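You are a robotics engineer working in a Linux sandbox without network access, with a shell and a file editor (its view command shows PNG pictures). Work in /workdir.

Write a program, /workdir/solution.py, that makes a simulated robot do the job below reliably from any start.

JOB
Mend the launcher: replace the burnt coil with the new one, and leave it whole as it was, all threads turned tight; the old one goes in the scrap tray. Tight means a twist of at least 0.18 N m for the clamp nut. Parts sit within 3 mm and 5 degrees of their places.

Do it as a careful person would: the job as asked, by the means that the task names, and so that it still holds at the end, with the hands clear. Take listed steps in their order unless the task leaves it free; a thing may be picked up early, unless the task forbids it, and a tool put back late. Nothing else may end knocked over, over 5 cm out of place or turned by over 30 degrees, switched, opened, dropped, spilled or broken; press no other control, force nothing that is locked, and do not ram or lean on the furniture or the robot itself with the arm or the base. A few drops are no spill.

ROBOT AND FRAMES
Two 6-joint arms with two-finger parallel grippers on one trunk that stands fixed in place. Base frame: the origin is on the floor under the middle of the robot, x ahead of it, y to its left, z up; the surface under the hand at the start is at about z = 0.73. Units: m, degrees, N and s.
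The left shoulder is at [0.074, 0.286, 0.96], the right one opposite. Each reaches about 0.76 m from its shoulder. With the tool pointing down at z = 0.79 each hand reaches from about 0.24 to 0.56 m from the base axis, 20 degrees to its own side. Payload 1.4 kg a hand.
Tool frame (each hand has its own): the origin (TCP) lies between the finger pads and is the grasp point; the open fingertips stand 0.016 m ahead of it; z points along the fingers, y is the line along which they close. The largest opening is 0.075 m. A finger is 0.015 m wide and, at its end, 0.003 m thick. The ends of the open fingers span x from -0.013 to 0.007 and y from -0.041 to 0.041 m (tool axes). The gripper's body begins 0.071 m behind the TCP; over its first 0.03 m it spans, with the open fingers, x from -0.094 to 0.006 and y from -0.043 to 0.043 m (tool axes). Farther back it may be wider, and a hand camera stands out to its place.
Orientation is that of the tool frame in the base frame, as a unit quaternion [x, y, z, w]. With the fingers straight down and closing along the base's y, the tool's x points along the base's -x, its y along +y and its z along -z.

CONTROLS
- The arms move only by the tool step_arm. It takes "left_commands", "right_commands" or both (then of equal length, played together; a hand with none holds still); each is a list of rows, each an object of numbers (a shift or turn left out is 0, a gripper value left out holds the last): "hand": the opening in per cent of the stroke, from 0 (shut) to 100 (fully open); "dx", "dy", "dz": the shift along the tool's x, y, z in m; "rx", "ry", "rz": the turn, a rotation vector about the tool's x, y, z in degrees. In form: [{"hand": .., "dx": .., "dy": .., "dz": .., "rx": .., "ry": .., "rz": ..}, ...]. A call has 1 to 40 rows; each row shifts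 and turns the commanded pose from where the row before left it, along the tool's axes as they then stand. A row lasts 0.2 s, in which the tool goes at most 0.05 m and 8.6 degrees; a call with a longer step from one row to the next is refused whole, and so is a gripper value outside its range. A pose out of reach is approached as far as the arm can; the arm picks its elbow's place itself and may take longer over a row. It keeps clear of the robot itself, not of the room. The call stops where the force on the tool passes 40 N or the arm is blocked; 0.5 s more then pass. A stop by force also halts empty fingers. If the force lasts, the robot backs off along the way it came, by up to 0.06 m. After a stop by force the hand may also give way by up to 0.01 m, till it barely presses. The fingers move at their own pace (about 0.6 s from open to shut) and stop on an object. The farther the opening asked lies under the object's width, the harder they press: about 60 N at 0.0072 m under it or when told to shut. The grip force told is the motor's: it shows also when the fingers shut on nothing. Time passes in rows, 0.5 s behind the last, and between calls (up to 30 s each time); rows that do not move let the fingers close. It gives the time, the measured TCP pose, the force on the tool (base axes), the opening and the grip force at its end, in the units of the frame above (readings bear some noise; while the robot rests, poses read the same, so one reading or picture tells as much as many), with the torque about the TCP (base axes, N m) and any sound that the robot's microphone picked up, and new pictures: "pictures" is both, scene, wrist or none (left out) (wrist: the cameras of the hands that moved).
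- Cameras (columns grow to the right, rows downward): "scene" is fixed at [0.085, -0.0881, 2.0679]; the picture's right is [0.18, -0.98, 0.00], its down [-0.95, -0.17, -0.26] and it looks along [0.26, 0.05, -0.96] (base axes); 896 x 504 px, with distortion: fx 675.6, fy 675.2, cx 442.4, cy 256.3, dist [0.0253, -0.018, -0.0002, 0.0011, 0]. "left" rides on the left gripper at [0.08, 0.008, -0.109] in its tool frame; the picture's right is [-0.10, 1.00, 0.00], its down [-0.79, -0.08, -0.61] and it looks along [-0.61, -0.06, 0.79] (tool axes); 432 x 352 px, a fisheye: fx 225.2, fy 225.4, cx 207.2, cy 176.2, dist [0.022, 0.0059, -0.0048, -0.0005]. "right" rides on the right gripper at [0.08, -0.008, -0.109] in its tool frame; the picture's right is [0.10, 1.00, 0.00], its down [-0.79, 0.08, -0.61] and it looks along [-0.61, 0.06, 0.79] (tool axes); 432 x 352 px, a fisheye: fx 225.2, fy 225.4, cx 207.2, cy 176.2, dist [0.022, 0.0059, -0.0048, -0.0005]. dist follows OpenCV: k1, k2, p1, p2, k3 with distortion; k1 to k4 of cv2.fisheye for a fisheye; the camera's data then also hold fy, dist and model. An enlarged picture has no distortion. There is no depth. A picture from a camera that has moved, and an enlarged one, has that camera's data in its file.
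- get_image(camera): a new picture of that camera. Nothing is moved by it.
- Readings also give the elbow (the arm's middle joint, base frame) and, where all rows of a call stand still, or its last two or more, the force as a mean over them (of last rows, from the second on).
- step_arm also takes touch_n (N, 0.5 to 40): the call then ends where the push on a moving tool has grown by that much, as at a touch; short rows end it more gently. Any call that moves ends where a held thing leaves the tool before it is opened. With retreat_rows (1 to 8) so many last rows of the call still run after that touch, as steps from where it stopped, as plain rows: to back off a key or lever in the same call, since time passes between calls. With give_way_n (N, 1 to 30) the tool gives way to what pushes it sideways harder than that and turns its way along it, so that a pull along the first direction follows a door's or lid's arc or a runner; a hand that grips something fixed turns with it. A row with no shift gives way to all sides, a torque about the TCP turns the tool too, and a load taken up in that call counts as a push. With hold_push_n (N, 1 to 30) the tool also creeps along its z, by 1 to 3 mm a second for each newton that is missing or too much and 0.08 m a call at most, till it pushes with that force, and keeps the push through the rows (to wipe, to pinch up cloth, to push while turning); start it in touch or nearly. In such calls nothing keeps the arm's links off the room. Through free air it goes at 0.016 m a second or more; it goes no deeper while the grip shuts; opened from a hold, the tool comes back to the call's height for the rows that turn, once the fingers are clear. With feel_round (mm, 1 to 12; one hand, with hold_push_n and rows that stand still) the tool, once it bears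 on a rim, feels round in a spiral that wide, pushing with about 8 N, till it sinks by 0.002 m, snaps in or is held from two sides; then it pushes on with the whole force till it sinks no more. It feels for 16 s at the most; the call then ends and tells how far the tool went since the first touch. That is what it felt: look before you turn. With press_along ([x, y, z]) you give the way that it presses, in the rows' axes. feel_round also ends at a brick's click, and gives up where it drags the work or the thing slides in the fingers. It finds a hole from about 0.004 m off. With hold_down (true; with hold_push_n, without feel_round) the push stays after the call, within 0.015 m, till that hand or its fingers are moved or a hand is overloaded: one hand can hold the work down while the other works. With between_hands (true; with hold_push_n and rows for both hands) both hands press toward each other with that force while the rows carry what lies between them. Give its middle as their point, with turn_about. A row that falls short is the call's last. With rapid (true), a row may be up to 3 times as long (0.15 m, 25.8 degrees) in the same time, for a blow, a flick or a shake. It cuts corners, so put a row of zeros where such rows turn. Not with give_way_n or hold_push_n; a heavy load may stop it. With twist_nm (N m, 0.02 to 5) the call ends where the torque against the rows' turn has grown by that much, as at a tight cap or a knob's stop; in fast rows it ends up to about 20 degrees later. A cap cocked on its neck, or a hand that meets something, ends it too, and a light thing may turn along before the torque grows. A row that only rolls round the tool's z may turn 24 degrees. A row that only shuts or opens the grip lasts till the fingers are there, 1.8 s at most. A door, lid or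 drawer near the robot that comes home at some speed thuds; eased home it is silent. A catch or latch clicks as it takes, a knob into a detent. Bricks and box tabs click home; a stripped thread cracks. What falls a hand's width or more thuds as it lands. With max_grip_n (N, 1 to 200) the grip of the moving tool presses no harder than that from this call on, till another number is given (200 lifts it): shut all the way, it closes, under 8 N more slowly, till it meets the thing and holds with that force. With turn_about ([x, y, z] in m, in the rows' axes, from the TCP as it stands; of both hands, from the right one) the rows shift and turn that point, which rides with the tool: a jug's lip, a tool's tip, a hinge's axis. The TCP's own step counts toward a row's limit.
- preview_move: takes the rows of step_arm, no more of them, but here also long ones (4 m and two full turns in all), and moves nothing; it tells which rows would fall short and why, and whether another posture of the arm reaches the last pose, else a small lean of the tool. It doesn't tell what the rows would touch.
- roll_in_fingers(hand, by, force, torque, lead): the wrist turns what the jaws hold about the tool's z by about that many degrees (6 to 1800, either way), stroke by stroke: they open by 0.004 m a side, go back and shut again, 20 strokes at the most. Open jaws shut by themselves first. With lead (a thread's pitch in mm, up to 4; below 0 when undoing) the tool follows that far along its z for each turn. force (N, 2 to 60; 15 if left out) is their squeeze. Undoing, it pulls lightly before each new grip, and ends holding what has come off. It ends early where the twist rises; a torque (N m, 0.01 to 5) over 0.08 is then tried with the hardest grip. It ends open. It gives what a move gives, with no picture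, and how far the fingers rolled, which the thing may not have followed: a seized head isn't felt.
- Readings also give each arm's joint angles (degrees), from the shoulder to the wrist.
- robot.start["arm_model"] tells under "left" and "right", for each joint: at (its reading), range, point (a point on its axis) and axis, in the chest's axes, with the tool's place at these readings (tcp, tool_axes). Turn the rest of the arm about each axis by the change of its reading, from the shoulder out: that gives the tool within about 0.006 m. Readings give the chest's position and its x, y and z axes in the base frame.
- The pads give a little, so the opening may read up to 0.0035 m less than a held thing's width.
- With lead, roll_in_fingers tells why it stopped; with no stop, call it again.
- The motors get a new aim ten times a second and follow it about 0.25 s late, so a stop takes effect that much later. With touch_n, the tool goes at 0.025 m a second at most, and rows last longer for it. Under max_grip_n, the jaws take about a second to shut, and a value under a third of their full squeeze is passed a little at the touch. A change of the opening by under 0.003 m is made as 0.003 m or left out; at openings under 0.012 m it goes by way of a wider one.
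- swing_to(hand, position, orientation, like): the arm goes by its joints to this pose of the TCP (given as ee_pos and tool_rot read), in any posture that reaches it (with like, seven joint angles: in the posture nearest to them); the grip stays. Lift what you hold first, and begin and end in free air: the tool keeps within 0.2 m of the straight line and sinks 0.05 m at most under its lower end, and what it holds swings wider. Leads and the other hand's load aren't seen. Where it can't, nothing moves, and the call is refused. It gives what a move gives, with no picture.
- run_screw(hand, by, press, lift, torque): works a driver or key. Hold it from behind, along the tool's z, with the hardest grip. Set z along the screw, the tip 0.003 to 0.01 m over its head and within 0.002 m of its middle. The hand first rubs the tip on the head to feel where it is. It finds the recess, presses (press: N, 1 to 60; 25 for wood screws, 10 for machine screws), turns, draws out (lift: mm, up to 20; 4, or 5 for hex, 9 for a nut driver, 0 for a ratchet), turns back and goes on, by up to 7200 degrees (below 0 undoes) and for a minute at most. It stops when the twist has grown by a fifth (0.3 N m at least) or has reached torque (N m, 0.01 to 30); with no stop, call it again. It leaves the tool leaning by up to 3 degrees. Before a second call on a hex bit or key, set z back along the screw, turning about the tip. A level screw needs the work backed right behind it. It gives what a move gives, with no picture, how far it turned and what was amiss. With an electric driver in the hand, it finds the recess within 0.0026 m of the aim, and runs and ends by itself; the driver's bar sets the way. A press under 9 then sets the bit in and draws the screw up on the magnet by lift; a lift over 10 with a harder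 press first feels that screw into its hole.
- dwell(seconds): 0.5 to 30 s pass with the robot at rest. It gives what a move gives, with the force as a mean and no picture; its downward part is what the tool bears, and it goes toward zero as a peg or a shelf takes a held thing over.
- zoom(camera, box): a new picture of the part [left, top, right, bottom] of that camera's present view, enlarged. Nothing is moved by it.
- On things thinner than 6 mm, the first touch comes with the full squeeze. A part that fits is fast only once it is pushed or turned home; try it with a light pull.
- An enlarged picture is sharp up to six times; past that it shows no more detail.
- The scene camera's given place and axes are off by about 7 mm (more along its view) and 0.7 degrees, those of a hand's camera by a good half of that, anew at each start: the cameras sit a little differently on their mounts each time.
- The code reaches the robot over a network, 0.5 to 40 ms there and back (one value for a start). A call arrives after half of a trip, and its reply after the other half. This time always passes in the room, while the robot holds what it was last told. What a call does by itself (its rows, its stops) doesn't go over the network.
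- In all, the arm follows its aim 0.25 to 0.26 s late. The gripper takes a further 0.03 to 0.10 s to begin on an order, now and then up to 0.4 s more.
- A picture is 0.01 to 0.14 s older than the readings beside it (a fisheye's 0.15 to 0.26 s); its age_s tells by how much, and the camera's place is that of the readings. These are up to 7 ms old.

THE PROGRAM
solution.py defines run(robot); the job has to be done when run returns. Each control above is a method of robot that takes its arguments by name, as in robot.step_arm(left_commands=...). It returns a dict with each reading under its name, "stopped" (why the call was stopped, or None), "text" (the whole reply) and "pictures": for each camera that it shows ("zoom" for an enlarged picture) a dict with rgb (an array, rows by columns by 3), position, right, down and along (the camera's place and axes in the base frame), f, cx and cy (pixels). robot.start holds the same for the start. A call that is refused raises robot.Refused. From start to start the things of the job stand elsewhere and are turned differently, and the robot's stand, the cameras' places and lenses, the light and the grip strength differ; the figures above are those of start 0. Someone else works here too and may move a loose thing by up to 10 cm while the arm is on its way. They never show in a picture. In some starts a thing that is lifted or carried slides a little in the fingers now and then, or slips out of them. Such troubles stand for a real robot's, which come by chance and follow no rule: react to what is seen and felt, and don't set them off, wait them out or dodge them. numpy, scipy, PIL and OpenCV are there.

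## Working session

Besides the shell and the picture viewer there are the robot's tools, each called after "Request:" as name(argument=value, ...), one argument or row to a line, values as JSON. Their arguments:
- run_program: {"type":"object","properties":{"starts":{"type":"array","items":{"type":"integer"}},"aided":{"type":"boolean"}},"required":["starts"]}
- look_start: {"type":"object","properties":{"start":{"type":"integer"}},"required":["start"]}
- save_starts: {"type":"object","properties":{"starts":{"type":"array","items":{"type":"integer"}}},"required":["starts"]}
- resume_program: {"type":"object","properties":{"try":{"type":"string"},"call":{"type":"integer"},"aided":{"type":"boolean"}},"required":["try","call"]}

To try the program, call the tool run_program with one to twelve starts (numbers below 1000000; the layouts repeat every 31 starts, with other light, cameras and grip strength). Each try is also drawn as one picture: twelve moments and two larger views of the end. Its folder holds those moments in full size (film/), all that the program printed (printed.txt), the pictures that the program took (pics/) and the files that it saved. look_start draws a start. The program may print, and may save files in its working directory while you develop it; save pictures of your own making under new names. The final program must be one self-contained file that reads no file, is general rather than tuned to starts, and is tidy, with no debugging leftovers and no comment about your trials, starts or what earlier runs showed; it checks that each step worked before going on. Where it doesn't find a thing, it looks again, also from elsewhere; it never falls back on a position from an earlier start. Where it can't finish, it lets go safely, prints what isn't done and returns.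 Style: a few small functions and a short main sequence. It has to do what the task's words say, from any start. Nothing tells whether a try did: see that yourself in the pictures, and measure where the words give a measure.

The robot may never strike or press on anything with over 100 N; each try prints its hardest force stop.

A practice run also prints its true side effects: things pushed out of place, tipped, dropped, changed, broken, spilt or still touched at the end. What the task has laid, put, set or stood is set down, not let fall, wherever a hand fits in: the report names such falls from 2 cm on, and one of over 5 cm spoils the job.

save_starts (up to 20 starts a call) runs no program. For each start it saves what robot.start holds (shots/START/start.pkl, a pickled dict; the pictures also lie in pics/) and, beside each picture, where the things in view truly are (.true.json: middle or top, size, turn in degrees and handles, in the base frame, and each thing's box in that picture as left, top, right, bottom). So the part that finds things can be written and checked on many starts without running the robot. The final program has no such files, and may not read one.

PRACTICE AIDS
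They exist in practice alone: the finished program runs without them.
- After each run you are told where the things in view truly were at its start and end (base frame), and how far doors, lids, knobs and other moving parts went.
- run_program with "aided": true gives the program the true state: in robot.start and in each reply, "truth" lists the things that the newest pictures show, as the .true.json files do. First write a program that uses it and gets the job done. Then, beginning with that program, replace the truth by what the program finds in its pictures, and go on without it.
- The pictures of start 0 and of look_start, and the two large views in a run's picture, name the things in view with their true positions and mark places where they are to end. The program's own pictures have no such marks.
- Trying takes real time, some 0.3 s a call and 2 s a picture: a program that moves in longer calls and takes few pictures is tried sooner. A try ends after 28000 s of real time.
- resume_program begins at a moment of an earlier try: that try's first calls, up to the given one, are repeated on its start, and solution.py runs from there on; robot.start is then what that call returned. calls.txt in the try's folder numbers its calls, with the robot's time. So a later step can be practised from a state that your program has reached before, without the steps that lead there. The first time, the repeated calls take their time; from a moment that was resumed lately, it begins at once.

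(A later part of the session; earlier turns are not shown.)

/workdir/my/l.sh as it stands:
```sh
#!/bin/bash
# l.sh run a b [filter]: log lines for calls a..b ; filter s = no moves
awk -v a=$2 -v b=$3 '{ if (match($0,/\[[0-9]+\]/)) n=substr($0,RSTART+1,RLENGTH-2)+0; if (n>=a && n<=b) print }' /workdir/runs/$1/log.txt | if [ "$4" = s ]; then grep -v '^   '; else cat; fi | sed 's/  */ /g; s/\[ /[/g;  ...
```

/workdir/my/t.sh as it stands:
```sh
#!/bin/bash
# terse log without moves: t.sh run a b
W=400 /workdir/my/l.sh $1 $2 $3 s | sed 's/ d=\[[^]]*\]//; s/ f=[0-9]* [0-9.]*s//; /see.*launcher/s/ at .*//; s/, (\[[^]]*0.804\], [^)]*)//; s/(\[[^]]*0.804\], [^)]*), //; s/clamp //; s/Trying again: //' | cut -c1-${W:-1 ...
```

Request:
run_program(
  starts=[64,65,66,68,69,71,72,73,74,75],
  aided=true,
)

```text
start 64: the program ran to its end; ended at 1888 s after 1231 calls; force stops 0; side effects: none; picture: runs/028_start64/film.png
truly, at the start (base frame, m): new coil middle [0.318, -0.108, 0.755], turned 47.0 degrees; clamp bridge middle [0.46, -0.17, 0.802], turned -90.0 degrees; clamp nut middle [0.414, -0.17, 0.804], turned -90.0 degrees; clamp nut middle [0.506, -0.17, 0.804], turned -90.0 degrees; burnt coil middle [0.46, -0.17, 0.765], turned -90.0 degrees; scrap tray top [0.404, 0.078, 0.736], turned -70.0 degrees; scrap tray middle [0.404, 0.078, 0.746], turned -70.0 degrees; launcher base middle [0.46, -0.17, 0.768], turned -90.0 degrees; blue plug middle [0.242, 0.249, 0.738], turned 179.0 degrees; red plug middle [0.285, 0.264, 0.738], turned 179.0 degrees; yellow plug middle [0.201, 0.267, 0.738], turned 1.0 degrees; can capacitor middle [0.512, -0.503, 0.767], turned -120.0 degrees; can capacitor middle [0.512, -0.579, 0.767], turned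 -65.0 degrees; can capacitor middle [0.598, -0.507, 0.767], turned -50.0 degrees; black bus bar middle [0.44, -0.65, 0.745], turned 89.0 degrees; black plug middle [0.33, 0.409, 0.738], turned 1.0 degrees
truly, at the end (base frame, m): new coil middle [0.46, -0.17, 0.765], turned 90.0 degrees; clamp bridge middle [0.461, -0.17, 0.802], turned -90.0 degrees; clamp nut middle [0.414, -0.17, 0.804], turned 145.0 degrees; clamp nut middle [0.506, -0.17, 0.804], turned 41.0 degrees; burnt coil middle [0.409, 0.082, 0.759], turned -72.0 degrees; scrap tray top [0.404, 0.078, 0.736], turned -70.0 degrees; black plug middle [0.33, 0.409, 0.738], turned 1.0 degrees; red plug middle [0.285, 0.264, 0.738], turned 179.0 degrees; yellow plug middle [0.201, 0.267, 0.738], turned 1.0 degrees; blue plug middle [0.242, 0.249, 0.738], turned 179.0 degrees; can capacitor middle [0.512, -0.503, 0.767], turned -120.0 degrees; black bus bar middle [0.44, -0.65, 0.745], turned 89.0 degrees; can capacitor middle [0.512, -0.579, 0.767], turned -65.0 degrees; launcher base middle [0.46, -0.17, 0.768], turned -90.0 degrees; can capacitor middle [0.598, -0.507, 0.767], turned -50.0 degrees; scrap tray middle [0.404, 0.078, 0.746], turned -70.0 degrees
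DROP clamp nut 6 34
Trying again: the clamp nut is not seen in the fingers.
Trying again: the clamp nut is not where it was.
DROP clamp bridge 8 19
Trying again: the clamp bridge is not seen in the fingers.
The launcher is mended.

start 65: the program ran to its end; ended at 691 s after 376 calls; force stops 0; side effects: none; picture: runs/028_start65/film.png
truly, at the start (base frame, m): new coil middle [0.369, -0.238, 0.755], turned -44.0 degrees; clamp bridge middle [0.51, -0.17, 0.802], turned -90.0 degrees; clamp nut middle [0.464, -0.17, 0.804], turned -90.0 degrees; clamp nut middle [0.556, -0.17, 0.804], turned -90.0 degrees; burnt coil middle [0.51, -0.17, 0.765], turned -90.0 degrees; scrap tray top [0.526, 0.087, 0.736], turned -85.0 degrees; launcher base middle [0.51, -0.17, 0.768], turned -90.0 degrees; blue plug middle [0.292, 0.249, 0.738], turned 179.0 degrees; yellow plug middle [0.251, 0.267, 0.738], turned 1.0 degrees; scrap tray middle [0.526, 0.087, 0.746], turned -85.0 degrees; red plug middle [0.335, 0.264, 0.738], turned 179.0 degrees; can capacitor middle [0.562, -0.503, 0.767], turned -120.0 degrees
truly, at the end (base frame, m): new coil middle [0.32, -0.177, 0.755], turned -45.0 degrees; clamp bridge middle [0.51, -0.17, 0.802], turned -90.0 degrees; clamp nut middle [0.399, -0.127, 0.741], turned 100.0 degrees; clamp nut middle [0.556, -0.17, 0.804], turned -90.0 degrees; burnt coil middle [0.51, -0.17, 0.765], turned -90.0 degrees; scrap tray top [0.526, 0.087, 0.736], turned -85.0 degrees; black plug middle [0.38, 0.409, 0.738], turned 1.0 degrees; yellow plug middle [0.251, 0.267, 0.738], turned 1.0 degrees; blue plug middle [0.292, 0.249, 0.738], turned 179.0 degrees; red plug middle [0.335, 0.264, 0.738], turned 179.0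 degrees; can capacitor middle [0.562, -0.503, 0.767], turned -120.0 degrees; black bus bar middle [0.49, -0.65, 0.745], turned 89.0 degrees; can capacitor middle [0.562, -0.579, 0.767], turned -65.0 degrees; launcher base middle [0.51, -0.17, 0.768], turned -90.0 degrees
DROP clamp nut 3 25
Trying again: the clamp nut is not seen in the fingers.
Trying again: the clamp nut is not where it was.
Trying again: the place for the clamp nut is no longer free.
Trying again: the clamp nut is not where it was.
Trying again: the clamp nut is not where it was.
Trying again: the fingers met something on their way to the clamp nut.
Trying again: the place for the clamp nut is no longer free.
Trying again: the fingers met something on their way to the clamp nut.
Stopped: it failed eight times. Not done: take off the near clamp nut; take off the far clamp nut; take off the clamp bridge; put the burnt coil in the scrap tray; seat the new coil; put the clamp bridge back; screw on the far clamp nut; screw on the near clamp nut; tighten the near clamp nut; tighten the far clamp nut.

start 66: the program ran to its end; ended at 1391 s after 942 calls; force stops 0; side effects: none; picture: runs/028_start66/film.png
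truly, at the start (base frame, m): new coil middle [0.423, 0.151, 0.755], turned -139.0 degrees; clamp bridge middle [0.46, -0.02, 0.802], turned -90.0 degrees; clamp nut middle [0.414, -0.02, 0.804], turned -90.0 degrees; clamp nut middle [0.506, -0.02, 0.804], turned -90.0 degrees; burnt coil middle [0.46, -0.02, 0.765], turned -90.0 degrees; scrap tray top [0.281, 0.11, 0.736], turned -142.0 degrees; scrap tray middle [0.281, 0.11, 0.746], turned -142.0 degrees; launcher base middle [0.46, -0.02, 0.768], turned -90.0 degrees; blue plug middle [0.242, 0.399, 0.738], turned 179.0 degrees; red plug middle [0.285, 0.414, 0.738], turned 179.0 degrees; yellow plug middle [0.201, 0.417, 0.738], turned 1.0 degrees; can capacitor middle [0.512, -0.353, 0.767], turned -120.0 degrees; leaflet middle [0.714, 0.085, 0.863], turned -90.0 degrees; can capacitor middle [0.598, -0.357, 0.767], turned -50.0 degrees; can capacitor middle [0.512, -0.429, 0.767], turned -65.0 degrees
truly, at the end (base frame, m): new coil middle [0.423, 0.151, 0.755], turned -139.0 degrees; clamp bridge middle [0.394, -0.191, 0.745], turned 91.0 degrees; clamp nut middle [0.34, -0.048, 0.741], turned -18.0 degrees; clamp nut middle [0.339, -0.111, 0.741], turned -57.0 degrees; burnt coil middle [0.46, -0.02, 0.765], turned -90.0 degrees; scrap tray top [0.28, 0.112, 0.736], turned -141.0 degrees; blue plug middle [0.242, 0.399, 0.738], turned 179.0 degrees; red plug middle [0.285, 0.414, 0.738], turned 179.0 degrees; yellow plug middle [0.201, 0.417, 0.738], turned 1.0 degrees; black plug middle [0.33, 0.559, 0.738], turned 1.0 degrees; black bus bar middle [0.44, -0.5, 0.745], turned 89.0 degrees; can capacitor middle [0.5, -0.359, 0.767], turned -134.0 degrees; can capacitor middle [0.512, -0.429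, 0.767], turned -65.0 degrees; scrap tray middle [0.28, 0.112, 0.746], turned -141.0 degrees; can capacitor middle [0.597, -0.427, 0.767], turned -102.0 degrees; can capacitor middle [0.598, -0.357, 0.767], turned -50.0 degrees
DROP clamp nut 10 22
Trying again: the clamp nut is not seen in the fingers.
Trying again: the clamp nut cannot be put down as it lies in the fingers.
DROP clamp bridge 5 24
Trying again: the clamp bridge is not seen in the fingers.
Trying again: the clamp bridge is not where it was.
Trying again: the clamp bridge can no longer be gripped as planned.
Trying again: the clamp bridge can no longer be gripped as planned.
Trying again: the clamp bridge can no longer be gripped as planned.
Trying again: the clamp bridge can no longer be gripped as planned.
Trying again: the clamp bridge can no longer be gripped as planned.
Trying again: the fingers met something on their way to the clamp bridge.
Stopped: it failed eight times. Not done: take off the clamp bridge; put the burnt coil in the scrap tray; seat the new coil; put the clamp bridge back; screw on the far clamp nut; screw on the near clamp nut; tighten the near clamp nut; tighten the far clamp nut.

start 68: the program ran to its end; ended at 847 s after 316 calls; force stops 0; side effects: none; picture: runs/028_start68/film.png
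truly, at the start (base frame, m): new coil middle [0.4, -0.201, 0.755], turned -40.0 degrees; clamp bridge middle [0.51, -0.17, 0.802], turned -90.0 degrees; clamp nut middle [0.464, -0.17, 0.804], turned -90.0 degrees; clamp nut middle [0.556, -0.17, 0.804], turned -90.0 degrees; burnt coil middle [0.51, -0.17, 0.765], turned -90.0 degrees; scrap tray top [0.325, 0.001, 0.736], turned -147.0 degrees; scrap tray middle [0.325, 0.001, 0.746], turned -147.0 degrees; launcher base middle [0.51, -0.17, 0.768], turned -90.0 degrees; blue plug middle [0.292, 0.249, 0.738], turned 179.0 degrees; yellow plug middle [0.251, 0.267, 0.738], turned 1.0 degrees; red plug middle [0.335, 0.264, 0.738], turned 179.0 degrees; can capacitor middle [0.562, -0.503, 0.767], turned -120.0 degrees; can capacitor middle [0.562, -0.579, 0.767], turned -65.0 degrees; black bus bar middle [0.49, -0.65, 0.745], turned 89.0 degrees; can capacitor middle [0.648, -0.507, 0.767], turned -50.0 degrees
truly, at the end (base frame, m): new coil middle [0.4, -0.201, 0.755], turned -40.0 degrees; clamp bridge middle [0.51, -0.17, 0.802], turned -90.0 degrees; clamp nut middle [0.382, -0.127, 0.741], turned -119.0 degrees; clamp nut middle [0.594, -0.205, 0.746], turned -83.0 degrees; burnt coil middle [0.51, -0.17, 0.765], turned -90.0 degrees; scrap tray top [0.325, 0.001, 0.736], turned -147.0 degrees; black plug middle [0.38, 0.409, 0.738], turned 1.0 degrees; yellow plug middle [0.251, 0.267, 0.738], turned 1.0 degrees; blue plug middle [0.292, 0.249, 0.738], turned 179.0 degrees; red plug middle [0.335, 0.264, 0.738], turned 179.0 degrees; can capacitor middle [0.562, -0.503, 0.767], turned -120.0 degrees; black bus bar middle [0.49, -0.65, 0.745], turned 89.0 degrees; can capacitor middle [0.562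, -0.579, 0.767], turned -65.0 degrees; launcher base middle [0.51, -0.17, 0.768], turned -90.0 degrees
DROP clamp nut 4 38
Trying again: the clamp nut is not seen in the fingers.
Trying again: there is no way to take the clamp nut where it belongs.
Trying again: there is no way to take the clamp nut where it belongs.
Trying again: there is no way to take the clamp nut where it belongs.
Trying again: there is no way to take the clamp nut where it belongs.
Trying again: there is no way to take the clamp nut where it belongs.
Trying again: there is no way to take the clamp nut where it belongs.
Trying again: there is no way to take the clamp nut where it belongs.
Stopped: it failed eight times. Not done: take off the far clamp nut; take off the clamp bridge; put the burnt coil in the scrap tray; seat the new coil; put the clamp bridge back; screw on the far clamp nut; screw on the near clamp nut; tighten the near clamp nut; tighten the far clamp nut.

start 69: the program ran to its end; ended at 511 s after 167 calls; force stops 0; side effects: none; picture: runs/028_start69/film.png
truly, at the start (base frame, m): new coil middle [0.326, -0.119, 0.755], turned 5.0 degrees; clamp bridge middle [0.46, -0.12, 0.802], turned -90.0 degrees; clamp nut middle [0.414, -0.12, 0.804], turned -90.0 degrees; clamp nut middle [0.506, -0.12, 0.804], turned -90.0 degrees; burnt coil middle [0.46, -0.12, 0.765], turned -90.0 degrees; scrap tray top [0.364, 0.088, 0.736], turned 23.0 degrees; scrap tray middle [0.364, 0.088, 0.746], turned 23.0 degrees; launcher base middle [0.46, -0.12, 0.768], turned -90.0 degrees; blue plug middle [0.242, 0.299, 0.738], turned 179.0 degrees; red plug middle [0.285, 0.314, 0.738], turned 179.0 degrees; yellow plug middle [0.201, 0.317, 0.738],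 turned 1.0 degrees; can capacitor middle [0.512, -0.453, 0.767], turned -120.0 degrees; can capacitor middle [0.598, -0.457, 0.767], turned -50.0 degrees; can capacitor middle [0.512, -0.529, 0.767], turned -65.0 degrees; leaflet middle [0.747, -0.098, 0.863], turned -89.0 degrees; black plug middle [0.33, 0.459, 0.738], turned 1.0 degrees
truly, at the end (base frame, m): new coil middle [0.325, -0.119, 0.755], turned 4.0 degrees; clamp bridge middle [0.46, -0.12, 0.802], turned -90.0 degrees; clamp nut middle [0.386, -0.168, 0.745], turned 115.0 degrees; clamp nut middle [0.506, -0.12, 0.804], turned -90.0 degrees; burnt coil middle [0.46, -0.12, 0.765], turned -90.0 degrees; scrap tray top [0.364, 0.088, 0.736], turned 23.0 degrees; black plug middle [0.33, 0.459, 0.738], turned 1.0 degrees; red plug middle [0.285, 0.314, 0.738], turned 179.0 degrees; yellow plug middle [0.201, 0.317, 0.738], turned 1.0 degrees; blue plug middle [0.242, 0.299, 0.738], turned 179.0 degrees; can capacitor middle [0.512, -0.453, 0.767], turned -120.0 degrees; black bus bar middle [0.44, -0.6, 0.745], turned 89.0 degrees; can capacitor middle [0.512, -0.529, 0.767], turned -65.0 degrees; can capacitor middle [0.598, -0.457, 0.767], turned -50.0 degrees; scrap tray middle [0.364, 0.088, 0.746], turned 23.0 degrees; can capacitor middle [0.597, -0.527, 0.767], turned -102.0 degrees
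DROP clamp nut 2 24
Trying again: the clamp nut is not seen in the fingers.
Trying again: there is no way to take the clamp nut where it belongs.
Trying again: there is no way to take the clamp nut where it belongs.
Trying again: there is no way to take the clamp nut where it belongs.
Trying again: there is no way to take the clamp nut where it belongs.
Trying again: there is no way to take the clamp nut where it belongs.
Trying again: there is no way to take the clamp nut where it belongs.
Trying again: there is no way to take the clamp nut where it belongs.
Stopped: it failed eight times. Not done: take off the near clamp nut; take off the far clamp nut; take off the clamp bridge; put the burnt coil in the scrap tray; seat the new coil; put the clamp bridge back; screw on the far clamp nut; screw on the near clamp nut; tighten the near clamp nut; tighten the far clamp nut.

start 71: the program ran to its end; ended at 2059 s after 1376 calls; force stops 0; side effects: none; picture: runs/028_start71/film.png
truly, at the start (base frame, m): new coil middle [0.326, -0.029, 0.755], turned 60.0 degrees; clamp bridge middle [0.46, -0.17, 0.802], turned -90.0 degrees; clamp nut middle [0.414, -0.17, 0.804], turned -90.0 degrees; clamp nut middle [0.506, -0.17, 0.804], turned -90.0 degrees; burnt coil middle [0.46, -0.17, 0.765], turned -90.0 degrees; scrap tray top [0.439, 0.069, 0.736], turned -78.0 degrees; scrap tray middle [0.439, 0.069, 0.746], turned -78.0 degrees; blue plug middle [0.242, 0.249, 0.738], turned 179.0 degrees; red plug middle [0.285, 0.264, 0.738], turned 179.0 degrees; launcher base middle [0.46, -0.17, 0.768], turned -90.0 degrees; yellow plug middle [0.201, 0.267, 0.738], turned 1.0 degrees; can capacitor middle [0.512, -0.503, 0.767], turned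 -120.0 degrees; black plug middle [0.33, 0.409, 0.738], turned 1.0 degrees
truly, at the end (base frame, m): new coil middle [0.46, -0.17, 0.765], turned 90.0 degrees; clamp bridge middle [0.46, -0.17, 0.802], turned -90.0 degrees; clamp nut middle [0.414, -0.17, 0.804], turned 34.0 degrees; clamp nut middle [0.506, -0.17, 0.804], turned -47.0 degrees; burnt coil middle [0.445, 0.111, 0.759], turned 107.0 degrees; scrap tray top [0.441, 0.108, 0.736], turned -80.0 degrees; black plug middle [0.33, 0.409, 0.738], turned 1.0 degrees; red plug middle [0.285, 0.264, 0.738], turned 179.0 degrees; yellow plug middle [0.201, 0.267, 0.738], turned 1.0 degrees; blue plug middle [0.242, 0.249, 0.738], turned 179.0 degrees; can capacitor middle [0.512, -0.503, 0.767], turned -120.0 degrees; black bus bar middle [0.44, -0.65, 0.745], turned 89.0 degrees; can capacitor middle [0.512, -0.579, 0.767], turned -65.0 degrees; launcher base middle [0.46, -0.17, 0.768], turned -90.0 degrees; can capacitor middle [0.598, -0.507, 0.767], turned -50.0 degrees; scrap tray middle [0.441, 0.108, 0.746], turned -80.0 degrees
DROP clamp nut 7 24
Trying again: the clamp nut is not seen in the fingers.
DROP clamp nut 6 33
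Trying again: the clamp nut is not seen in the fingers.
Trying again: the fingers met something on their way to the clamp nut.
DROP burnt coil 7 22
Trying again: the burnt coil is not seen in the fingers.
Trying again: the burnt coil does not lie in the scrap tray.
Trying again: the scrap tray is not where it was.
Trying again: the right arm: stopped in row 1 (right hand): the held thing left the tool.
DROP clamp bridge 1 16
Trying again: the clamp bridge is not seen in the fingers.
DROP clamp nut 4 17
Trying again: the clamp nut is not seen in the fingers.
The launcher is mended.

start 72: the program ran to its end; ended at 905 s after 854 calls; force stops 0; side effects: none; picture: runs/028_start72/film.png
truly, at the start (base frame, m): new coil middle [0.306, 0.103, 0.755], turned 115.0 degrees; clamp bridge middle [0.46, -0.07, 0.802], turned -90.0 degrees; clamp nut middle [0.414, -0.07, 0.804], turned -90.0 degrees; clamp nut middle [0.506, -0.07, 0.804], turned -90.0 degrees; burnt coil middle [0.46, -0.07, 0.765], turned -90.0 degrees; scrap tray top [0.471, 0.183, 0.736], turned -88.0 degrees; launcher base middle [0.46, -0.07, 0.768], turned -90.0 degrees; scrap tray middle [0.471, 0.183, 0.746], turned -88.0 degrees; blue plug middle [0.242, 0.349, 0.738], turned 179.0 degrees; red plug middle [0.285, 0.364, 0.738], turned 179.0 degrees; yellow plug middle [0.201, 0.367, 0.738], turned 1.0 degrees; can capacitor middle [0.512, -0.403, 0.767], turned -120.0 degrees; leaflet middle [0.697, 0.019, 0.863], turned -91.0 degrees; can capacitor middle [0.598, -0.407, 0.767], turned -50.0 degrees
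truly, at the end (base frame, m): new coil middle [0.306, 0.103, 0.755], turned 115.0 degrees; clamp bridge middle [0.46, -0.07, 0.802], turned -90.0 degrees; clamp nut middle [0.414, -0.07, 0.81], turned -47.0 degrees; clamp nut middle [0.506, -0.07, 0.804], turned -90.0 degrees; burnt coil middle [0.46, -0.07, 0.765], turned -90.0 degrees; scrap tray top [0.471, 0.183, 0.736], turned -88.0 degrees; red plug middle [0.285, 0.364, 0.738], turned 179.0 degrees; blue plug middle [0.242, 0.349, 0.738], turned 179.0 degrees; yellow plug middle [0.201, 0.367, 0.738], turned 1.0 degrees; black plug middle [0.33, 0.509, 0.738], turned 1.0 degrees; black bus bar middle [0.44, -0.55, 0.745], turned 89.0 degrees; can capacitor middle [0.512, -0.403, 0.767], turned -120.0 degrees; can capacitor middle [0.512, -0.479, 0.767], turned -65.0 degrees; scrap tray middle [0.471, 0.183, 0.746], turned -88.0 degrees; can capacitor middle [0.598, -0.407, 0.767], turned -50.0 degrees; can capacitor middle [0.597, -0.477, 0.767], turned -102.0 degrees
DROP clamp nut 1 23
Trying again: the clamp nut is not seen in the fingers.
Trying again: the clamp nut is nowhere to be seen.
Trying again: the clamp nut is nowhere to be seen.
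Trying again: the clamp nut is nowhere to be seen.
Trying again: the clamp nut is nowhere to be seen.
Trying again: the clamp nut is nowhere to be seen.
Trying again: the clamp nut is nowhere to be seen.
Trying again: the clamp nut is nowhere to be seen.
Stopped: it failed eight times. Not done: take off the near clamp nut; take off the far clamp nut; take off the clamp bridge; put the burnt coil in the scrap tray; seat the new coil; put the clamp bridge back; screw on the far clamp nut; screw on the near clamp nut; tighten the near clamp nut; tighten the far clamp nut.

start 73: the program ran to its end; ended at 1850 s after 1206 calls; force stops 0; side effects: none; picture: runs/028_start73/film.png
truly, at the start (base frame, m): new coil middle [0.358, -0.097, 0.755], turned -129.0 degrees; clamp bridge middle [0.51, -0.22, 0.802], turned -90.0 degrees; clamp nut middle [0.464, -0.22, 0.804], turned -90.0 degrees; clamp nut middle [0.556, -0.22, 0.804], turned -90.0 degrees; burnt coil middle [0.51, -0.22, 0.765], turned -90.0 degrees; scrap tray top [0.529, -0.013, 0.736], turned -68.0 degrees; blue plug middle [0.292, 0.199, 0.738], turned 179.0 degrees; yellow plug middle [0.251, 0.217, 0.738], turned 1.0 degrees; red plug middle [0.335, 0.214, 0.738], turned 179.0 degrees; scrap tray middle [0.529, -0.013, 0.746], turned -68.0 degrees; launcher base middle [0.51, -0.22, 0.768], turned -90.0 degrees; black plug middle [0.38, 0.359, 0.738], turned 1.0 degrees
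truly, at the end (base frame, m): new coil middle [0.51, -0.22, 0.765], turned -90.0 degrees; clamp bridge middle [0.511, -0.22, 0.802], turned -90.0 degrees; clamp nut middle [0.464, -0.22, 0.804], turned -174.0 degrees; clamp nut middle [0.556, -0.22, 0.804], turned -2.0 degrees; burnt coil middle [0.532, -0.008, 0.759], turned 112.0 degrees; scrap tray top [0.529, -0.013, 0.736], turned -68.0 degrees; black plug middle [0.38, 0.359, 0.738], turned 1.0 degrees; yellow plug middle [0.251, 0.217, 0.738], turned 1.0 degrees; blue plug middle [0.292, 0.199, 0.738], turned 179.0 degrees; red plug middle [0.335, 0.214, 0.738], turned 179.0 degrees; can capacitor middle [0.562, -0.553, 0.767], turned -120.0 degrees; launcher base middle [0.51, -0.22, 0.768], turned -90.0 degrees; black bus bar middle [0.49, -0.7, 0.745], turned 89.0 degrees; can capacitor middle [0.562, -0.629, 0.767], turned -65.0 degrees
DROP clamp nut 7 28
Trying again: the clamp nut is not seen in the fingers.
DROP burnt coil 10 19
Trying again: the burnt coil is not seen in the fingers.
Trying again: the burnt coil does not lie in the scrap tray.
DROP new coil 1 18
Trying again: the new coil is not seen in the fingers.
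DROP clamp nut 8 14
Trying again: the clamp nut is not seen in the fingers.
The launcher is mended.

start 74: the program ran to its end; ended at 1760 s after 1149 calls; force stops 0; side effects: none; picture: runs/028_start74/film.png
truly, at the start (base frame, m): new coil middle [0.313, -0.07, 0.755], turned -35.0 degrees; clamp bridge middle [0.51, -0.22, 0.802], turned -90.0 degrees; clamp nut middle [0.464, -0.22, 0.804], turned -90.0 degrees; clamp nut middle [0.556, -0.22, 0.804], turned -90.0 degrees; burnt coil middle [0.51, -0.22, 0.765], turned -90.0 degrees; scrap tray top [0.553, -0.025, 0.736], turned -100.0 degrees; blue plug middle [0.292, 0.199, 0.738], turned 179.0 degrees; yellow plug middle [0.251, 0.217, 0.738], turned 1.0 degrees; red plug middle [0.335, 0.214, 0.738], turned 179.0 degrees; scrap tray middle [0.553, -0.025, 0.746], turned -100.0 degrees; launcher base middle [0.51, -0.22, 0.768], turned -90.0 degrees; black plug middle [0.38, 0.359, 0.738], turned 1.0 degrees
truly, at the end (base frame, m): new coil middle [0.51, -0.22, 0.765], turned -90.0 degrees; clamp bridge middle [0.51, -0.221, 0.802], turned -90.0 degrees; clamp nut middle [0.464, -0.22, 0.804], turned -96.0 degrees; clamp nut middle [0.556, -0.22, 0.804], turned 148.0 degrees; burnt coil middle [0.558, -0.021, 0.759], turned -74.0 degrees; scrap tray top [0.553, -0.025, 0.736], turned -100.0 degrees; black plug middle [0.38, 0.359, 0.738], turned 1.0 degrees; yellow plug middle [0.251, 0.217, 0.738], turned 1.0 degrees; red plug middle [0.335, 0.214, 0.738], turned 179.0 degrees; blue plug middle [0.292, 0.199, 0.738], turned 179.0 degrees; launcher base middle [0.51, -0.22, 0.768], turned -90.0 degrees; can capacitor middle [0.562, -0.553, 0.767], turned -120.0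 degrees; black bus bar middle [0.49, -0.7, 0.745], turned 89.0 degrees
DROP clamp bridge 11 17
Trying again: the clamp bridge is not seen in the fingers.
DROP burnt coil 2 23
Trying again: the burnt coil is not seen in the fingers.
Trying again: the burnt coil does not lie in the scrap tray.
DROP new coil 6 22
Trying again: the new coil is not seen in the fingers.
DROP clamp bridge 4 16
Trying again: the clamp bridge is not seen in the fingers.
Trying again: there is no way to take the clamp bridge where it belongs.
DROP clamp nut 3 16
Trying again: the clamp nut is not seen in the fingers.
The launcher is mended.

start 75: the program ran to its end; ended at 1126 s after 837 calls; force stops 0; side effects: none; picture: runs/028_start75/film.png
truly, at the start (base frame, m): new coil middle [0.322, 0.008, 0.755], turned -143.0 degrees; clamp bridge middle [0.46, -0.12, 0.802], turned -90.0 degrees; clamp nut middle [0.414, -0.12, 0.804], turned -90.0 degrees; clamp nut middle [0.506, -0.12, 0.804], turned -90.0 degrees; burnt coil middle [0.46, -0.12, 0.765], turned -90.0 degrees; scrap tray top [0.448, 0.12, 0.736], turned -113.0 degrees; launcher base middle [0.46, -0.12, 0.768], turned -90.0 degrees; scrap tray middle [0.448, 0.12, 0.746], turned -113.0 degrees; blue plug middle [0.242, 0.299, 0.738], turned 179.0 degrees; red plug middle [0.285, 0.314, 0.738], turned 179.0 degrees; yellow plug middle [0.201, 0.317, 0.738], turned 1.0 degrees; can capacitor middle [0.512, -0.453, 0.767], turned -120.0 degrees; can capacitor middle [0.598, -0.457, 0.767], turned -50.0 degrees; can capacitor middle [0.512, -0.529, 0.767], turned -65.0 degrees; leaflet middle [0.73, -0.048, 0.863], turned -89.0 degrees
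truly, at the end (base frame, m): new coil middle [0.322, 0.008, 0.755], turned -143.0 degrees; clamp bridge middle [0.46, -0.12, 0.802], turned -90.0 degrees; clamp nut middle [0.34, -0.148, 0.741], turned 97.0 degrees; clamp nut middle [0.506, -0.12, 0.81], turned 84.0 degrees; burnt coil middle [0.46, -0.12, 0.765], turned -90.0 degrees; scrap tray top [0.448, 0.12, 0.736], turned -113.0 degrees; black plug middle [0.33, 0.459, 0.738], turned 1.0 degrees; red plug middle [0.285, 0.314, 0.738], turned 179.0 degrees; blue plug middle [0.242, 0.299, 0.738], turned 179.0 degrees; yellow plug middle [0.201, 0.317, 0.738], turned 1.0 degrees; can capacitor middle [0.512, -0.453, 0.767], turned -120.0 degrees; black bus bar middle [0.44, -0.6, 0.745], turned 89.0 degrees; can capacitor middle [0.512, -0.529, 0.767], turned -65.0 degrees; can capacitor middle [0.598, -0.457, 0.767], turned -50.0 degrees; scrap tray middle [0.448, 0.12, 0.746], turned -113.0 degrees; can capacitor middle [0.597, -0.527, 0.767], turned -102.0 degrees
DROP clamp nut 1 30
Trying again: the clamp nut is not seen in the fingers.
Trying again: the clamp nut is nowhere to be seen.
Trying again: the clamp nut is nowhere to be seen.
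Trying again: the clamp nut is nowhere to be seen.
Trying again: the clamp nut is nowhere to be seen.
Trying again: there is no way to take the clamp nut where it belongs.
Trying again: there is no way to take the clamp nut where it belongs.
Trying again: the clamp nut is nowhere to be seen.
Stopped: it failed eight times. Not done: take off the far clamp nut; take off the clamp bridge; put the burnt coil in the scrap tray; seat the new coil; put the clamp bridge back; screw on the far clamp nut; screw on the near clamp nut; tighten the near clamp nut; tighten the far clamp nut.
```

```bash
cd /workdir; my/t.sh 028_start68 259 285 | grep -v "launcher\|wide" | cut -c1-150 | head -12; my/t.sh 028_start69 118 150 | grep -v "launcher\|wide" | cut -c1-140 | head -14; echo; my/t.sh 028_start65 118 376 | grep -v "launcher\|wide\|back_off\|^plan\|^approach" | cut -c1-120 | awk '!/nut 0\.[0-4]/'
```

```text
 see[266] nut 0.91 g=5 at [557.9 -155.6 95.7] h=3 tilt=0.9 [([0.382, -0.127, 0.741], -119.0, 0), ([0.556, -0.17, 0.828], 55.0, 1)]
bring[266] [375. -264. 8.9] h=-0 tilt=0.0
PRINT [266] DROP nut 4 38
 see[270] nut 0.28 g=5 at [386.7 -267.6 47.1] h=-91 tilt=31.0 [([0.382, -0.127, 0.741], -119.0, 0), ([0.594, -0.205, 0.746], -83.0, 90)]
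PRINT [270] the nut is not seen in the fingers.
back_off[270]
 see[274] nut 0.05 g=27 at [369.1 -242. 12.7] h=-0 tilt=1.4 [([0.382, -0.127, 0.741], -119.0, 0), ([0.594, -0.205, 0.746], -83.0, 90)]
 see[279] nut 0.04 g=27 at [390.9 -237.8 21.4] h=-105 tilt=88.7 [([0.382, -0.127, 0.741], -119.0, 0), ([0.594, -0.205, 0.746], -83.0, 90)]
 see[281] nut 0.70 g=26 at [600. -189.8 11.9] h=9 tilt=90.7 [([0.382, -0.127, 0.741], -119.0, 0), ([0.594, -0.205, 0.746], -83.0, 90)]
 see[282] nut 0.69 g=27 at [599.6 -189.8 12.5] h=-171 tilt=90.5 [([0.382, -0.127, 0.741], -119.0, 0), ([0.594, -0.205, 0.746], -83.0, 90)]
plan[282] nut 
PRINT [282] there is no way to take the nut where it belongs.
 see[121] nut 0.41 g=5 at [346.6 -181.1 37.2] h=-90 tilt=17.6 [([0.386, -0.168, 0.745], 115.0, 162)]
PRINT [121] the nut is not seen in the fingers.
back_off[121]
 see[125] nut 0.14 g=27 at [338.5 -178.1 21.9] h=-90 tilt=1.6 [([0.386, -0.168, 0.745], 115.0, 162)]
 see[130] nut 0.07 g=27 at [356.5 -171.8 17.1] h=105 tilt=89.0 [([0.386, -0.168, 0.745], 115.0, 162)]
 see[132] nut 0.67 g=26 at [393. -166.6 4.4] h=-1 tilt=160.3 [([0.386, -0.168, 0.745], 115.0, 162)]
 see[133] nut 0.70 g=27 at [392.7 -166.6 5.] h=176 tilt=160.6 [([0.386, -0.168, 0.745], 115.0, 162)]
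plan[133] nut 
PRINT [133] there is no way to take the nut where it belongs.
back_off[133]
 see[137] nut 0.72 g=27 at [393.3 -167.4 3.] h=176 tilt=160.4 [([0.386, -0.168, 0.745], 115.0, 162)]
 see[138] nut 0.68 g=27 at [393.1 -167.1 3.5] h=174 tilt=161.0 [([0.386, -0.168, 0.745], 115.0, 162)]
plan[138] nut 
PRINT [138] there is no way to take the nut where it belongs.

 see[118] nut 0.88 g=5 at [464.2 -168.8 93.6] h=1 tilt=0.2 [([0.463, -0.171, 0.825], 144.0, 0)]
bring[118] [393. -165. 8.9] h=-0 tilt=0.0
PRINT [118] DROP nut 3 25
PRINT [122] the nut is not seen in the fingers.
 see[133] nut 0.73 g=26 at [423.7 -187. 8.2] h=-0 tilt=176.6 [([0.421, -0.187, 0.741], 86.0, 180)]
 see[134] nut 0.73 g=27 at [422.3 -186.5 5.7] h=0 tilt=0.4 [([0.421, -0.187, 0.741], 86.0, 180)]
 -> right hold 0 [387. -162. 8.9] h=-0 tilt=0.0 0.1s
 see[140] nut 0.84 g=27 at [422.8 -186.8 9.6] h=0 tilt=176.8 [([0.421, -0.187, 0.741], 86.0, 180)]
PRINT [140] the nut is not where it was.
 see[144] nut 0.76 g=27 at [423.5 -186.9 4.6] h=0 tilt=0.2 [([0.421, -0.187, 0.741], 86.0, 180)]
 see[145] nut 0.78 g=27 at [423.4 -186.8 9.4] h=0 tilt=176.5 [([0.421, -0.187, 0.741], 86.0, 180)]
 -> right hold 52 [387. -162. 9.] h=-0 tilt=180.0 25.3s
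 see[151] nut 0.82 g=27 at [423.4 -186.5 8.7] h=0 tilt=176.4 [([0.421, -0.187, 0.741], 86.0, 180)]
 see[155] nut 0.80 g=27 at [422.3 -186.8 9.7] h=0 tilt=176.2 [([0.421, -0.187, 0.741], 86.0, 180)]
grasp[160] nut 
bring[171] [387. -162. 9.] h=-0 tilt=180.0
 see[175] nut 0.72 g=5 at [387.4 -161.7 39.4] h=0 tilt=179.0 [([0.386, -0.162, 0.771], 86.0, 176)]
PRINT [176] the place for the nut is no longer free.
 see[180] nut 0.77 g=5 at [386.8 -162.8 62.7] h=0 tilt=179.1 [([0.386, -0.163, 0.794], 86.0, 177)]
bring[180] [396. -123. 9.] h=-0 tilt=180.0
 see[184] nut 0.70 g=5 at [396.4 -123.1 38.3] h=0 tilt=179.5 [([0.396, -0.124, 0.77], 86.0, 177)]
release[201] [396. -123. 9.] h=-0 tilt=180.0
 see[211] nut 0.80 g=27 at [396.5 -122.8 10.] h=0 tilt=179.1 [([0.396, -0.124, 0.741], 85.0, 180)]
 -> right hold 49 [339. 0. 14.] h=90 tilt=90.0 26.2s
 see[216] nut 0.85 g=27 at [395.4 -124.6 6.7] h=-0 tilt=3.0 [([0.396, -0.124, 0.741], 85.0, 180)]
PRINT [216] the nut is not where it was.
 see[220] nut 0.85 g=27 at [396. -124.4 7.9] h=0 tilt=4.7 [([0.396, -0.124, 0.741], 85.0, 180)]
 see[221] nut 0.84 g=27 at [395.9 -124.6 7.4] h=-0 tilt=3.5 [([0.396, -0.124, 0.741], 85.0, 180)]
 -> right hold 2 [399. -138. 8.9] h=-0 tilt=0.0 0.1s
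 see[226] nut 0.75 g=27 at [396.2 -122.7 10.5] h=0 tilt=178.0 [([0.396, -0.124, 0.741], 85.0, 180)]
PRINT [226] the nut is not where it was.
 see[230] nut 0.75 g=27 at [396.5 -122.8 10.1] h=0 tilt=177.3 [([0.396, -0.124, 0.741], 85.0, 180)]
 see[231] nut 0.72 g=27 at [396.5 -122.9 10.1] h=0 tilt=177.2 [([0.396, -0.124, 0.741], 85.0, 180)]
 -> right hold 69 [399. -138. 9.] h=-0 tilt=180.0 25.7s
 see[236] nut 0.89 g=27 at [394.6 -125.1 10.3] h=0 tilt=179.1 [([0.396, -0.124, 0.741], 85.0, 180)]
 see[239] nut 0.89 g=27 at [395.8 -124.5 10.6] h=0 tilt=178.9 [([0.396, -0.124, 0.741], 85.0, 180)]
grasp[244] nut 
bring[255] [399. -138. 9.] h=-0 tilt=180.0
 see[259] nut 0.91 g=5 at [398.7 -138.1 37.2] h=15 tilt=179.7 [([0.399, -0.138, 0.768], 100.0, 179)]
release[275] [399. -138. 9.] h=-0 tilt=180.0
 see[281] nut 0.89 g=27 at [398.8 -138.3 10.5] h=0 tilt=179.0 [([0.399, -0.139, 0.741], 100.0, 180)]
 -> right hold 49 [339. 0. 14.] h=90 tilt=90.0 27.0s
 see[286] nut 0.88 g=27 at [398.4 -139.1 9.7] h=0 tilt=179.2 [([0.399, -0.139, 0.741], 100.0, 180)]
 see[289] nut 0.92 g=27 at [398.8 -138.7 10.2] h=0 tilt=179.2 [([0.399, -0.139, 0.741], 100.0, 180)]
PRINT [294] the fingers met something on their way to the nut.
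 see[298] nut 0.87 g=27 at [399.2 -139.4 11.] h=0 tilt=179.2 [([0.399, -0.139, 0.741], 100.0, 180)]
 see[299] nut 0.87 g=27 at [399.2 -139.4 10.7] h=0 tilt=179.0 [([0.399, -0.139, 0.741], 100.0, 180)]
 -> right hold 52 [399. -168. 9.] h=-0 tilt=180.0 30.3s
 see[304] nut 0.82 g=27 at [400.2 -138. 9.6] h=0 tilt=176.8 [([0.399, -0.139, 0.741], 100.0, 180)]
 see[307] nut 0.80 g=27 at [399.3 -138.5 9.9] h=0 tilt=176.3 [([0.399, -0.139, 0.741], 100.0, 180)]
grasp[313] nut 
bring[324] [399. -168. 9.] h=-0 tilt=180.0
 see[328] nut 0.68 g=5 at [398.2 -167.7 37.9] h=-0 tilt=179.5 [([0.396, -0.167, 0.77], 100.0, 177)]
PRINT [329] the place for the nut is no longer free.
 see[333] nut 0.77 g=5 at [397.8 -168.4 61.8] h=-0 tilt=179.4 [([0.396, -0.168, 0.793], 100.0, 177)]
bring[333] [399. -126. 9.] h=-0 tilt=180.0
 see[337] nut 0.72 g=5 at [397.6 -126.2 39.5] h=0 tilt=179.7 [([0.397, -0.126, 0.771], 101.0, 177)]
release[353] [399. -126. 9.] h=-0 tilt=180.0
 see[360] nut 0.81 g=27 at [400.1 -126.1 10.1] h=0 tilt=179.1 [([0.399, -0.127, 0.741], 100.0, 180)]
 -> right hold 67 [339. 0. 14.] h=90 tilt=90.0 29.6s
 see[365] nut 0.89 g=27 at [398.9 -128.1 10.] h=0 tilt=179.2 [([0.399, -0.127, 0.741], 100.0, 180)]
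 see[368] nut 0.91 g=27 at [399.2 -126.5 11.1] h=0 tilt=179.1 [([0.399, -0.127, 0.741], 100.0, 180)]
PRINT [372] the fingers met something on their way to the nut.
PRINT [374] Stopped: it failed eight times. Not done: take off the near nut; take off the far clamp nut; take off the cl
persist[374] leave
END cpu 205.567095644
```

```bash
cd /workdir; grep -n "DROP clamp bridge" runs/028_start66/log.txt; n=$(grep "DROP clamp bridge" runs/028_start66/log.txt | sed 's/.*\[\([0-9]*\)\].*/\1/'); my/t.sh 028_start66 $n 942 | grep -v "launcher\|wide\|back_off\|^plan\|^approach" | cut -c1-120 | awk '!/bridge 0\.[0-4]/' | head -60; grep "see.*burnt" runs/027_start101/log.txt | cut -c1-130 | sed -n 4,8p
```

```text
545:PRINT [521] DROP clamp bridge 5 24
bring[521] [393. -210. 13.2] h=-0 tilt=0.0
PRINT [521] DROP bridge 5 24
PRINT [525] the bridge is not seen in the fingers.
 see[536] bridge 0.88 g=48 at [407.3 -158.1 18.9] h=-19 tilt=169.9 [([0.406, -0.147, 0.749], 71.0, 170)]
 -> right hold 16 [393. -237. 13.3] h=-180 tilt=180.0 8.3s
PRINT [542] the bridge is not where it was.
 see[553] bridge 0.84 g=48 at [326. -208.1 15.] h=-28 tilt=179.6 [([0.325, -0.197, 0.745], 62.0, 180)]
 -> right hold 67 [504. -237. 22.9] h=40 tilt=90.0 8.3s
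 see[558] bridge 0.84 g=49 at [327.5 -211.5 13.9] h=-28 tilt=178.2 [([0.325, -0.197, 0.745], 62.0, 180)]
PRINT [558] the bridge can no longer be gripped as planned.
 see[562] bridge 0.81 g=49 at [328. -212.1 15.2] h=-28 tilt=178.1 [([0.325, -0.197, 0.745], 62.0, 180)]
 -> right hold 16 [483. -246. 13.3] h=-180 tilt=180.0 7.6s
 see[567] bridge 0.87 g=49 at [326.5 -210.4 14.] h=-28 tilt=179.7 [([0.325, -0.197, 0.745], 62.0, 180)]
 see[570] bridge 0.84 g=49 at [326. -209.5 13.6] h=-28 tilt=179.4 [([0.325, -0.197, 0.745], 62.0, 180)]
grasp[576] bridge 
bring[587] [483. -246. 13.3] h=-180 tilt=180.0
 see[591] bridge 0.67 g=5 at [483.4 -245.5 45.1] h=-1 tilt=179.7 [([0.482, -0.231, 0.776], 90.0, 180)]
release[608] [483. -246. 13.3] h=-180 tilt=180.0
 see[617] bridge 0.81 g=49 at [483.8 -244.9 14.6] h=180 tilt=179.5 [([0.482, -0.231, 0.745], 90.0, 180)]
 -> right hold 67 [432. -240. 22.9] h=40 tilt=90.0 7.4s
 see[622] bridge 0.89 g=49 at [478.9 -246.8 11.6] h=180 tilt=177.3 [([0.482, -0.231, 0.745], 90.0, 180)]
PRINT [622] the bridge can no longer be gripped as planned.
 see[626] bridge 0.80 g=49 at [483.9 -247. 16.7] h=180 tilt=177.8 [([0.482, -0.231, 0.745], 90.0, 180)]
 -> right hold 34 [453. -210. 13.3] h=-180 tilt=180.0 7.5s
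 see[631] bridge 0.87 g=49 at [483.1 -244.8 14.5] h=180 tilt=179.7 [([0.482, -0.231, 0.745], 90.0, 180)]
 see[634] bridge 0.81 g=49 at [483.4 -244.5 14.2] h=180 tilt=179.4 [([0.482, -0.231, 0.745], 90.0, 180)]
grasp[640] bridge 
bring[651] [453. -210. 13.3] h=-180 tilt=180.0
 see[655] bridge 0.63 g=5 at [454.5 -210.2 42.4] h=-180 tilt=179.4 [([0.452, -0.196, 0.773], 91.0, 179)]
release[672] [453. -210. 13.3] h=-180 tilt=180.0
 see[681] bridge 0.87 g=49 at [454.1 -211.2 14.] h=180 tilt=179.9 [([0.452, -0.197, 0.745], 90.0, 180)]
 -> right hold 67 [408. -237. 22.9] h=40 tilt=90.0 7.7s
 see[686] bridge 0.83 g=49 at [454.3 -211.9 15.5] h=180 tilt=177.7 [([0.452, -0.197, 0.745], 90.0, 180)]
PRINT [686] the bridge can no longer be gripped as planned.
 see[690] bridge 0.84 g=49 at [454.4 -211.4 15.8] h=-180 tilt=177.5 [([0.452, -0.197, 0.745], 90.0, 180)]
 -> right hold 34 [426. -210. 13.3] h=-180 tilt=180.0 7.5s
 see[695] bridge 0.87 g=49 at [453.2 -209.2 14.3] h=-180 tilt=179.9 [([0.452, -0.197, 0.745], 90.0, 180)]
 see[698] bridge 0.83 g=49 at [453.4 -209.5 13.6] h=-180 tilt=179.6 [([0.452, -0.197, 0.745], 90.0, 180)]
grasp[704] bridge 
bring[715] [426. -210. 13.3] h=-180 tilt=180.0
 see[719] bridge 0.66 g=5 at [425. -210.7 43.2] h=-180 tilt=179.7 [([0.423, -0.198, 0.774], 90.0, 180)]
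release[734] [426. -210. 13.3] h=-180 tilt=180.0
 see[743] bridge 0.89 g=49 at [426.9 -209.5 14.] h=180 tilt=179.7 [([0.425, -0.196, 0.745], 90.0, 180)]
 -> right hold 67 [393. -225. 22.9] h=40 tilt=90.0 7.3s
 see[748] bridge 0.85 g=49 at [427.2 -211.1 14.8] h=180 tilt=177.6 [([0.425, -0.196, 0.745], 90.0, 180)]
PRINT [748] the bridge can no longer be gripped as planned.
 see[752] bridge 0.83 g=49 at [426.7 -210.8 15.4] h=180 tilt=177.7 [([0.425, -0.196, 0.745], 90.0, 180)]
 -> right hold 15 [393. -210. 13.3] h=-180 tilt=180.0 7.5s
 see[757] bridge 0.87 g=49 at [425.8 -208.6 14.1] h=-180 tilt=179.1 [([0.425, -0.196, 0.745], 90.0, 180)]
 see[760] bridge 0.84 g=49 at [425.3 -208.5 13.3] h=-180 tilt=179.7 [([0.425, -0.196, 0.745], 90.0, 180)]
grasp[766] bridge 
bring[777] [393. -210. 13.3] h=-180 tilt=180.0
 see[781] bridge 0.80 g=5 at [391.7 -210.2 41.7] h=-180 tilt=179.2 [([0.391, -0.198, 0.773], 90.0, 180)]
release[799] [393. -210. 13.3] h=-180 tilt=180.0
 see[810] bridge 0.82 g=49 at [393.2 -209.7 14.] h=180 tilt=179.7 [([0.393, -0.197, 0.745], 90.0, 180)]
 -> right hold 16 [393. -210. 13.3] h=-180 tilt=180.0 7.5s
 see[815] bridge 0.86 g=49 at [394.2 -210.5 13.9] h=180 tilt=179.8 [([0.393, -0.197, 0.745], 90.0, 180)]
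 see[818] bridge 0.86 g=49 at [394.6 -211.5 13.8] h=180 tilt=179.7 [([0.393, -0.197, 0.745], 90.0, 180)]
grasp[824] bridge 
bring[835] [393. -210. 13.3] h=-180 tilt=180.0
  see[406] burnt coil 0.43 g=19 d=[19.3 -9.   2.5  0.  -1.5 50.2] at [359.9  26.5  25.1] h=14 tilt=1.4 f=815 0.7s 
  see[408] burnt coil 0.79 g=18 d=[ 4.8 -3.6  2.   0.2  0.3 14.5] at [371.3  29.5  24.6] h=15 tilt=0.4 f=934 0.7s 
  see[414] burnt coil 0.19 g=19 d=[ 8.7 -9.2  7.4  0.1 -1.3 12.7] at [380.   20.3  32. ] h=27 tilt=1.0 f=665 0.7s 
  see[418] burnt coil 0.19 g=19 d=[ 5.8 -8.9 12.1 -0.2 -0.7 11.9] at [377.1  20.6  36.7] h=26 tilt=0.4 f=617 0.7s 
  see[423] burnt coil 0.28 g=19 d=[  6.2 -16.1  -3.3   0.4   1.1   1.2] at [377.5  13.4  21.3] h=16 tilt=1.6 f=954 0.6s 
```

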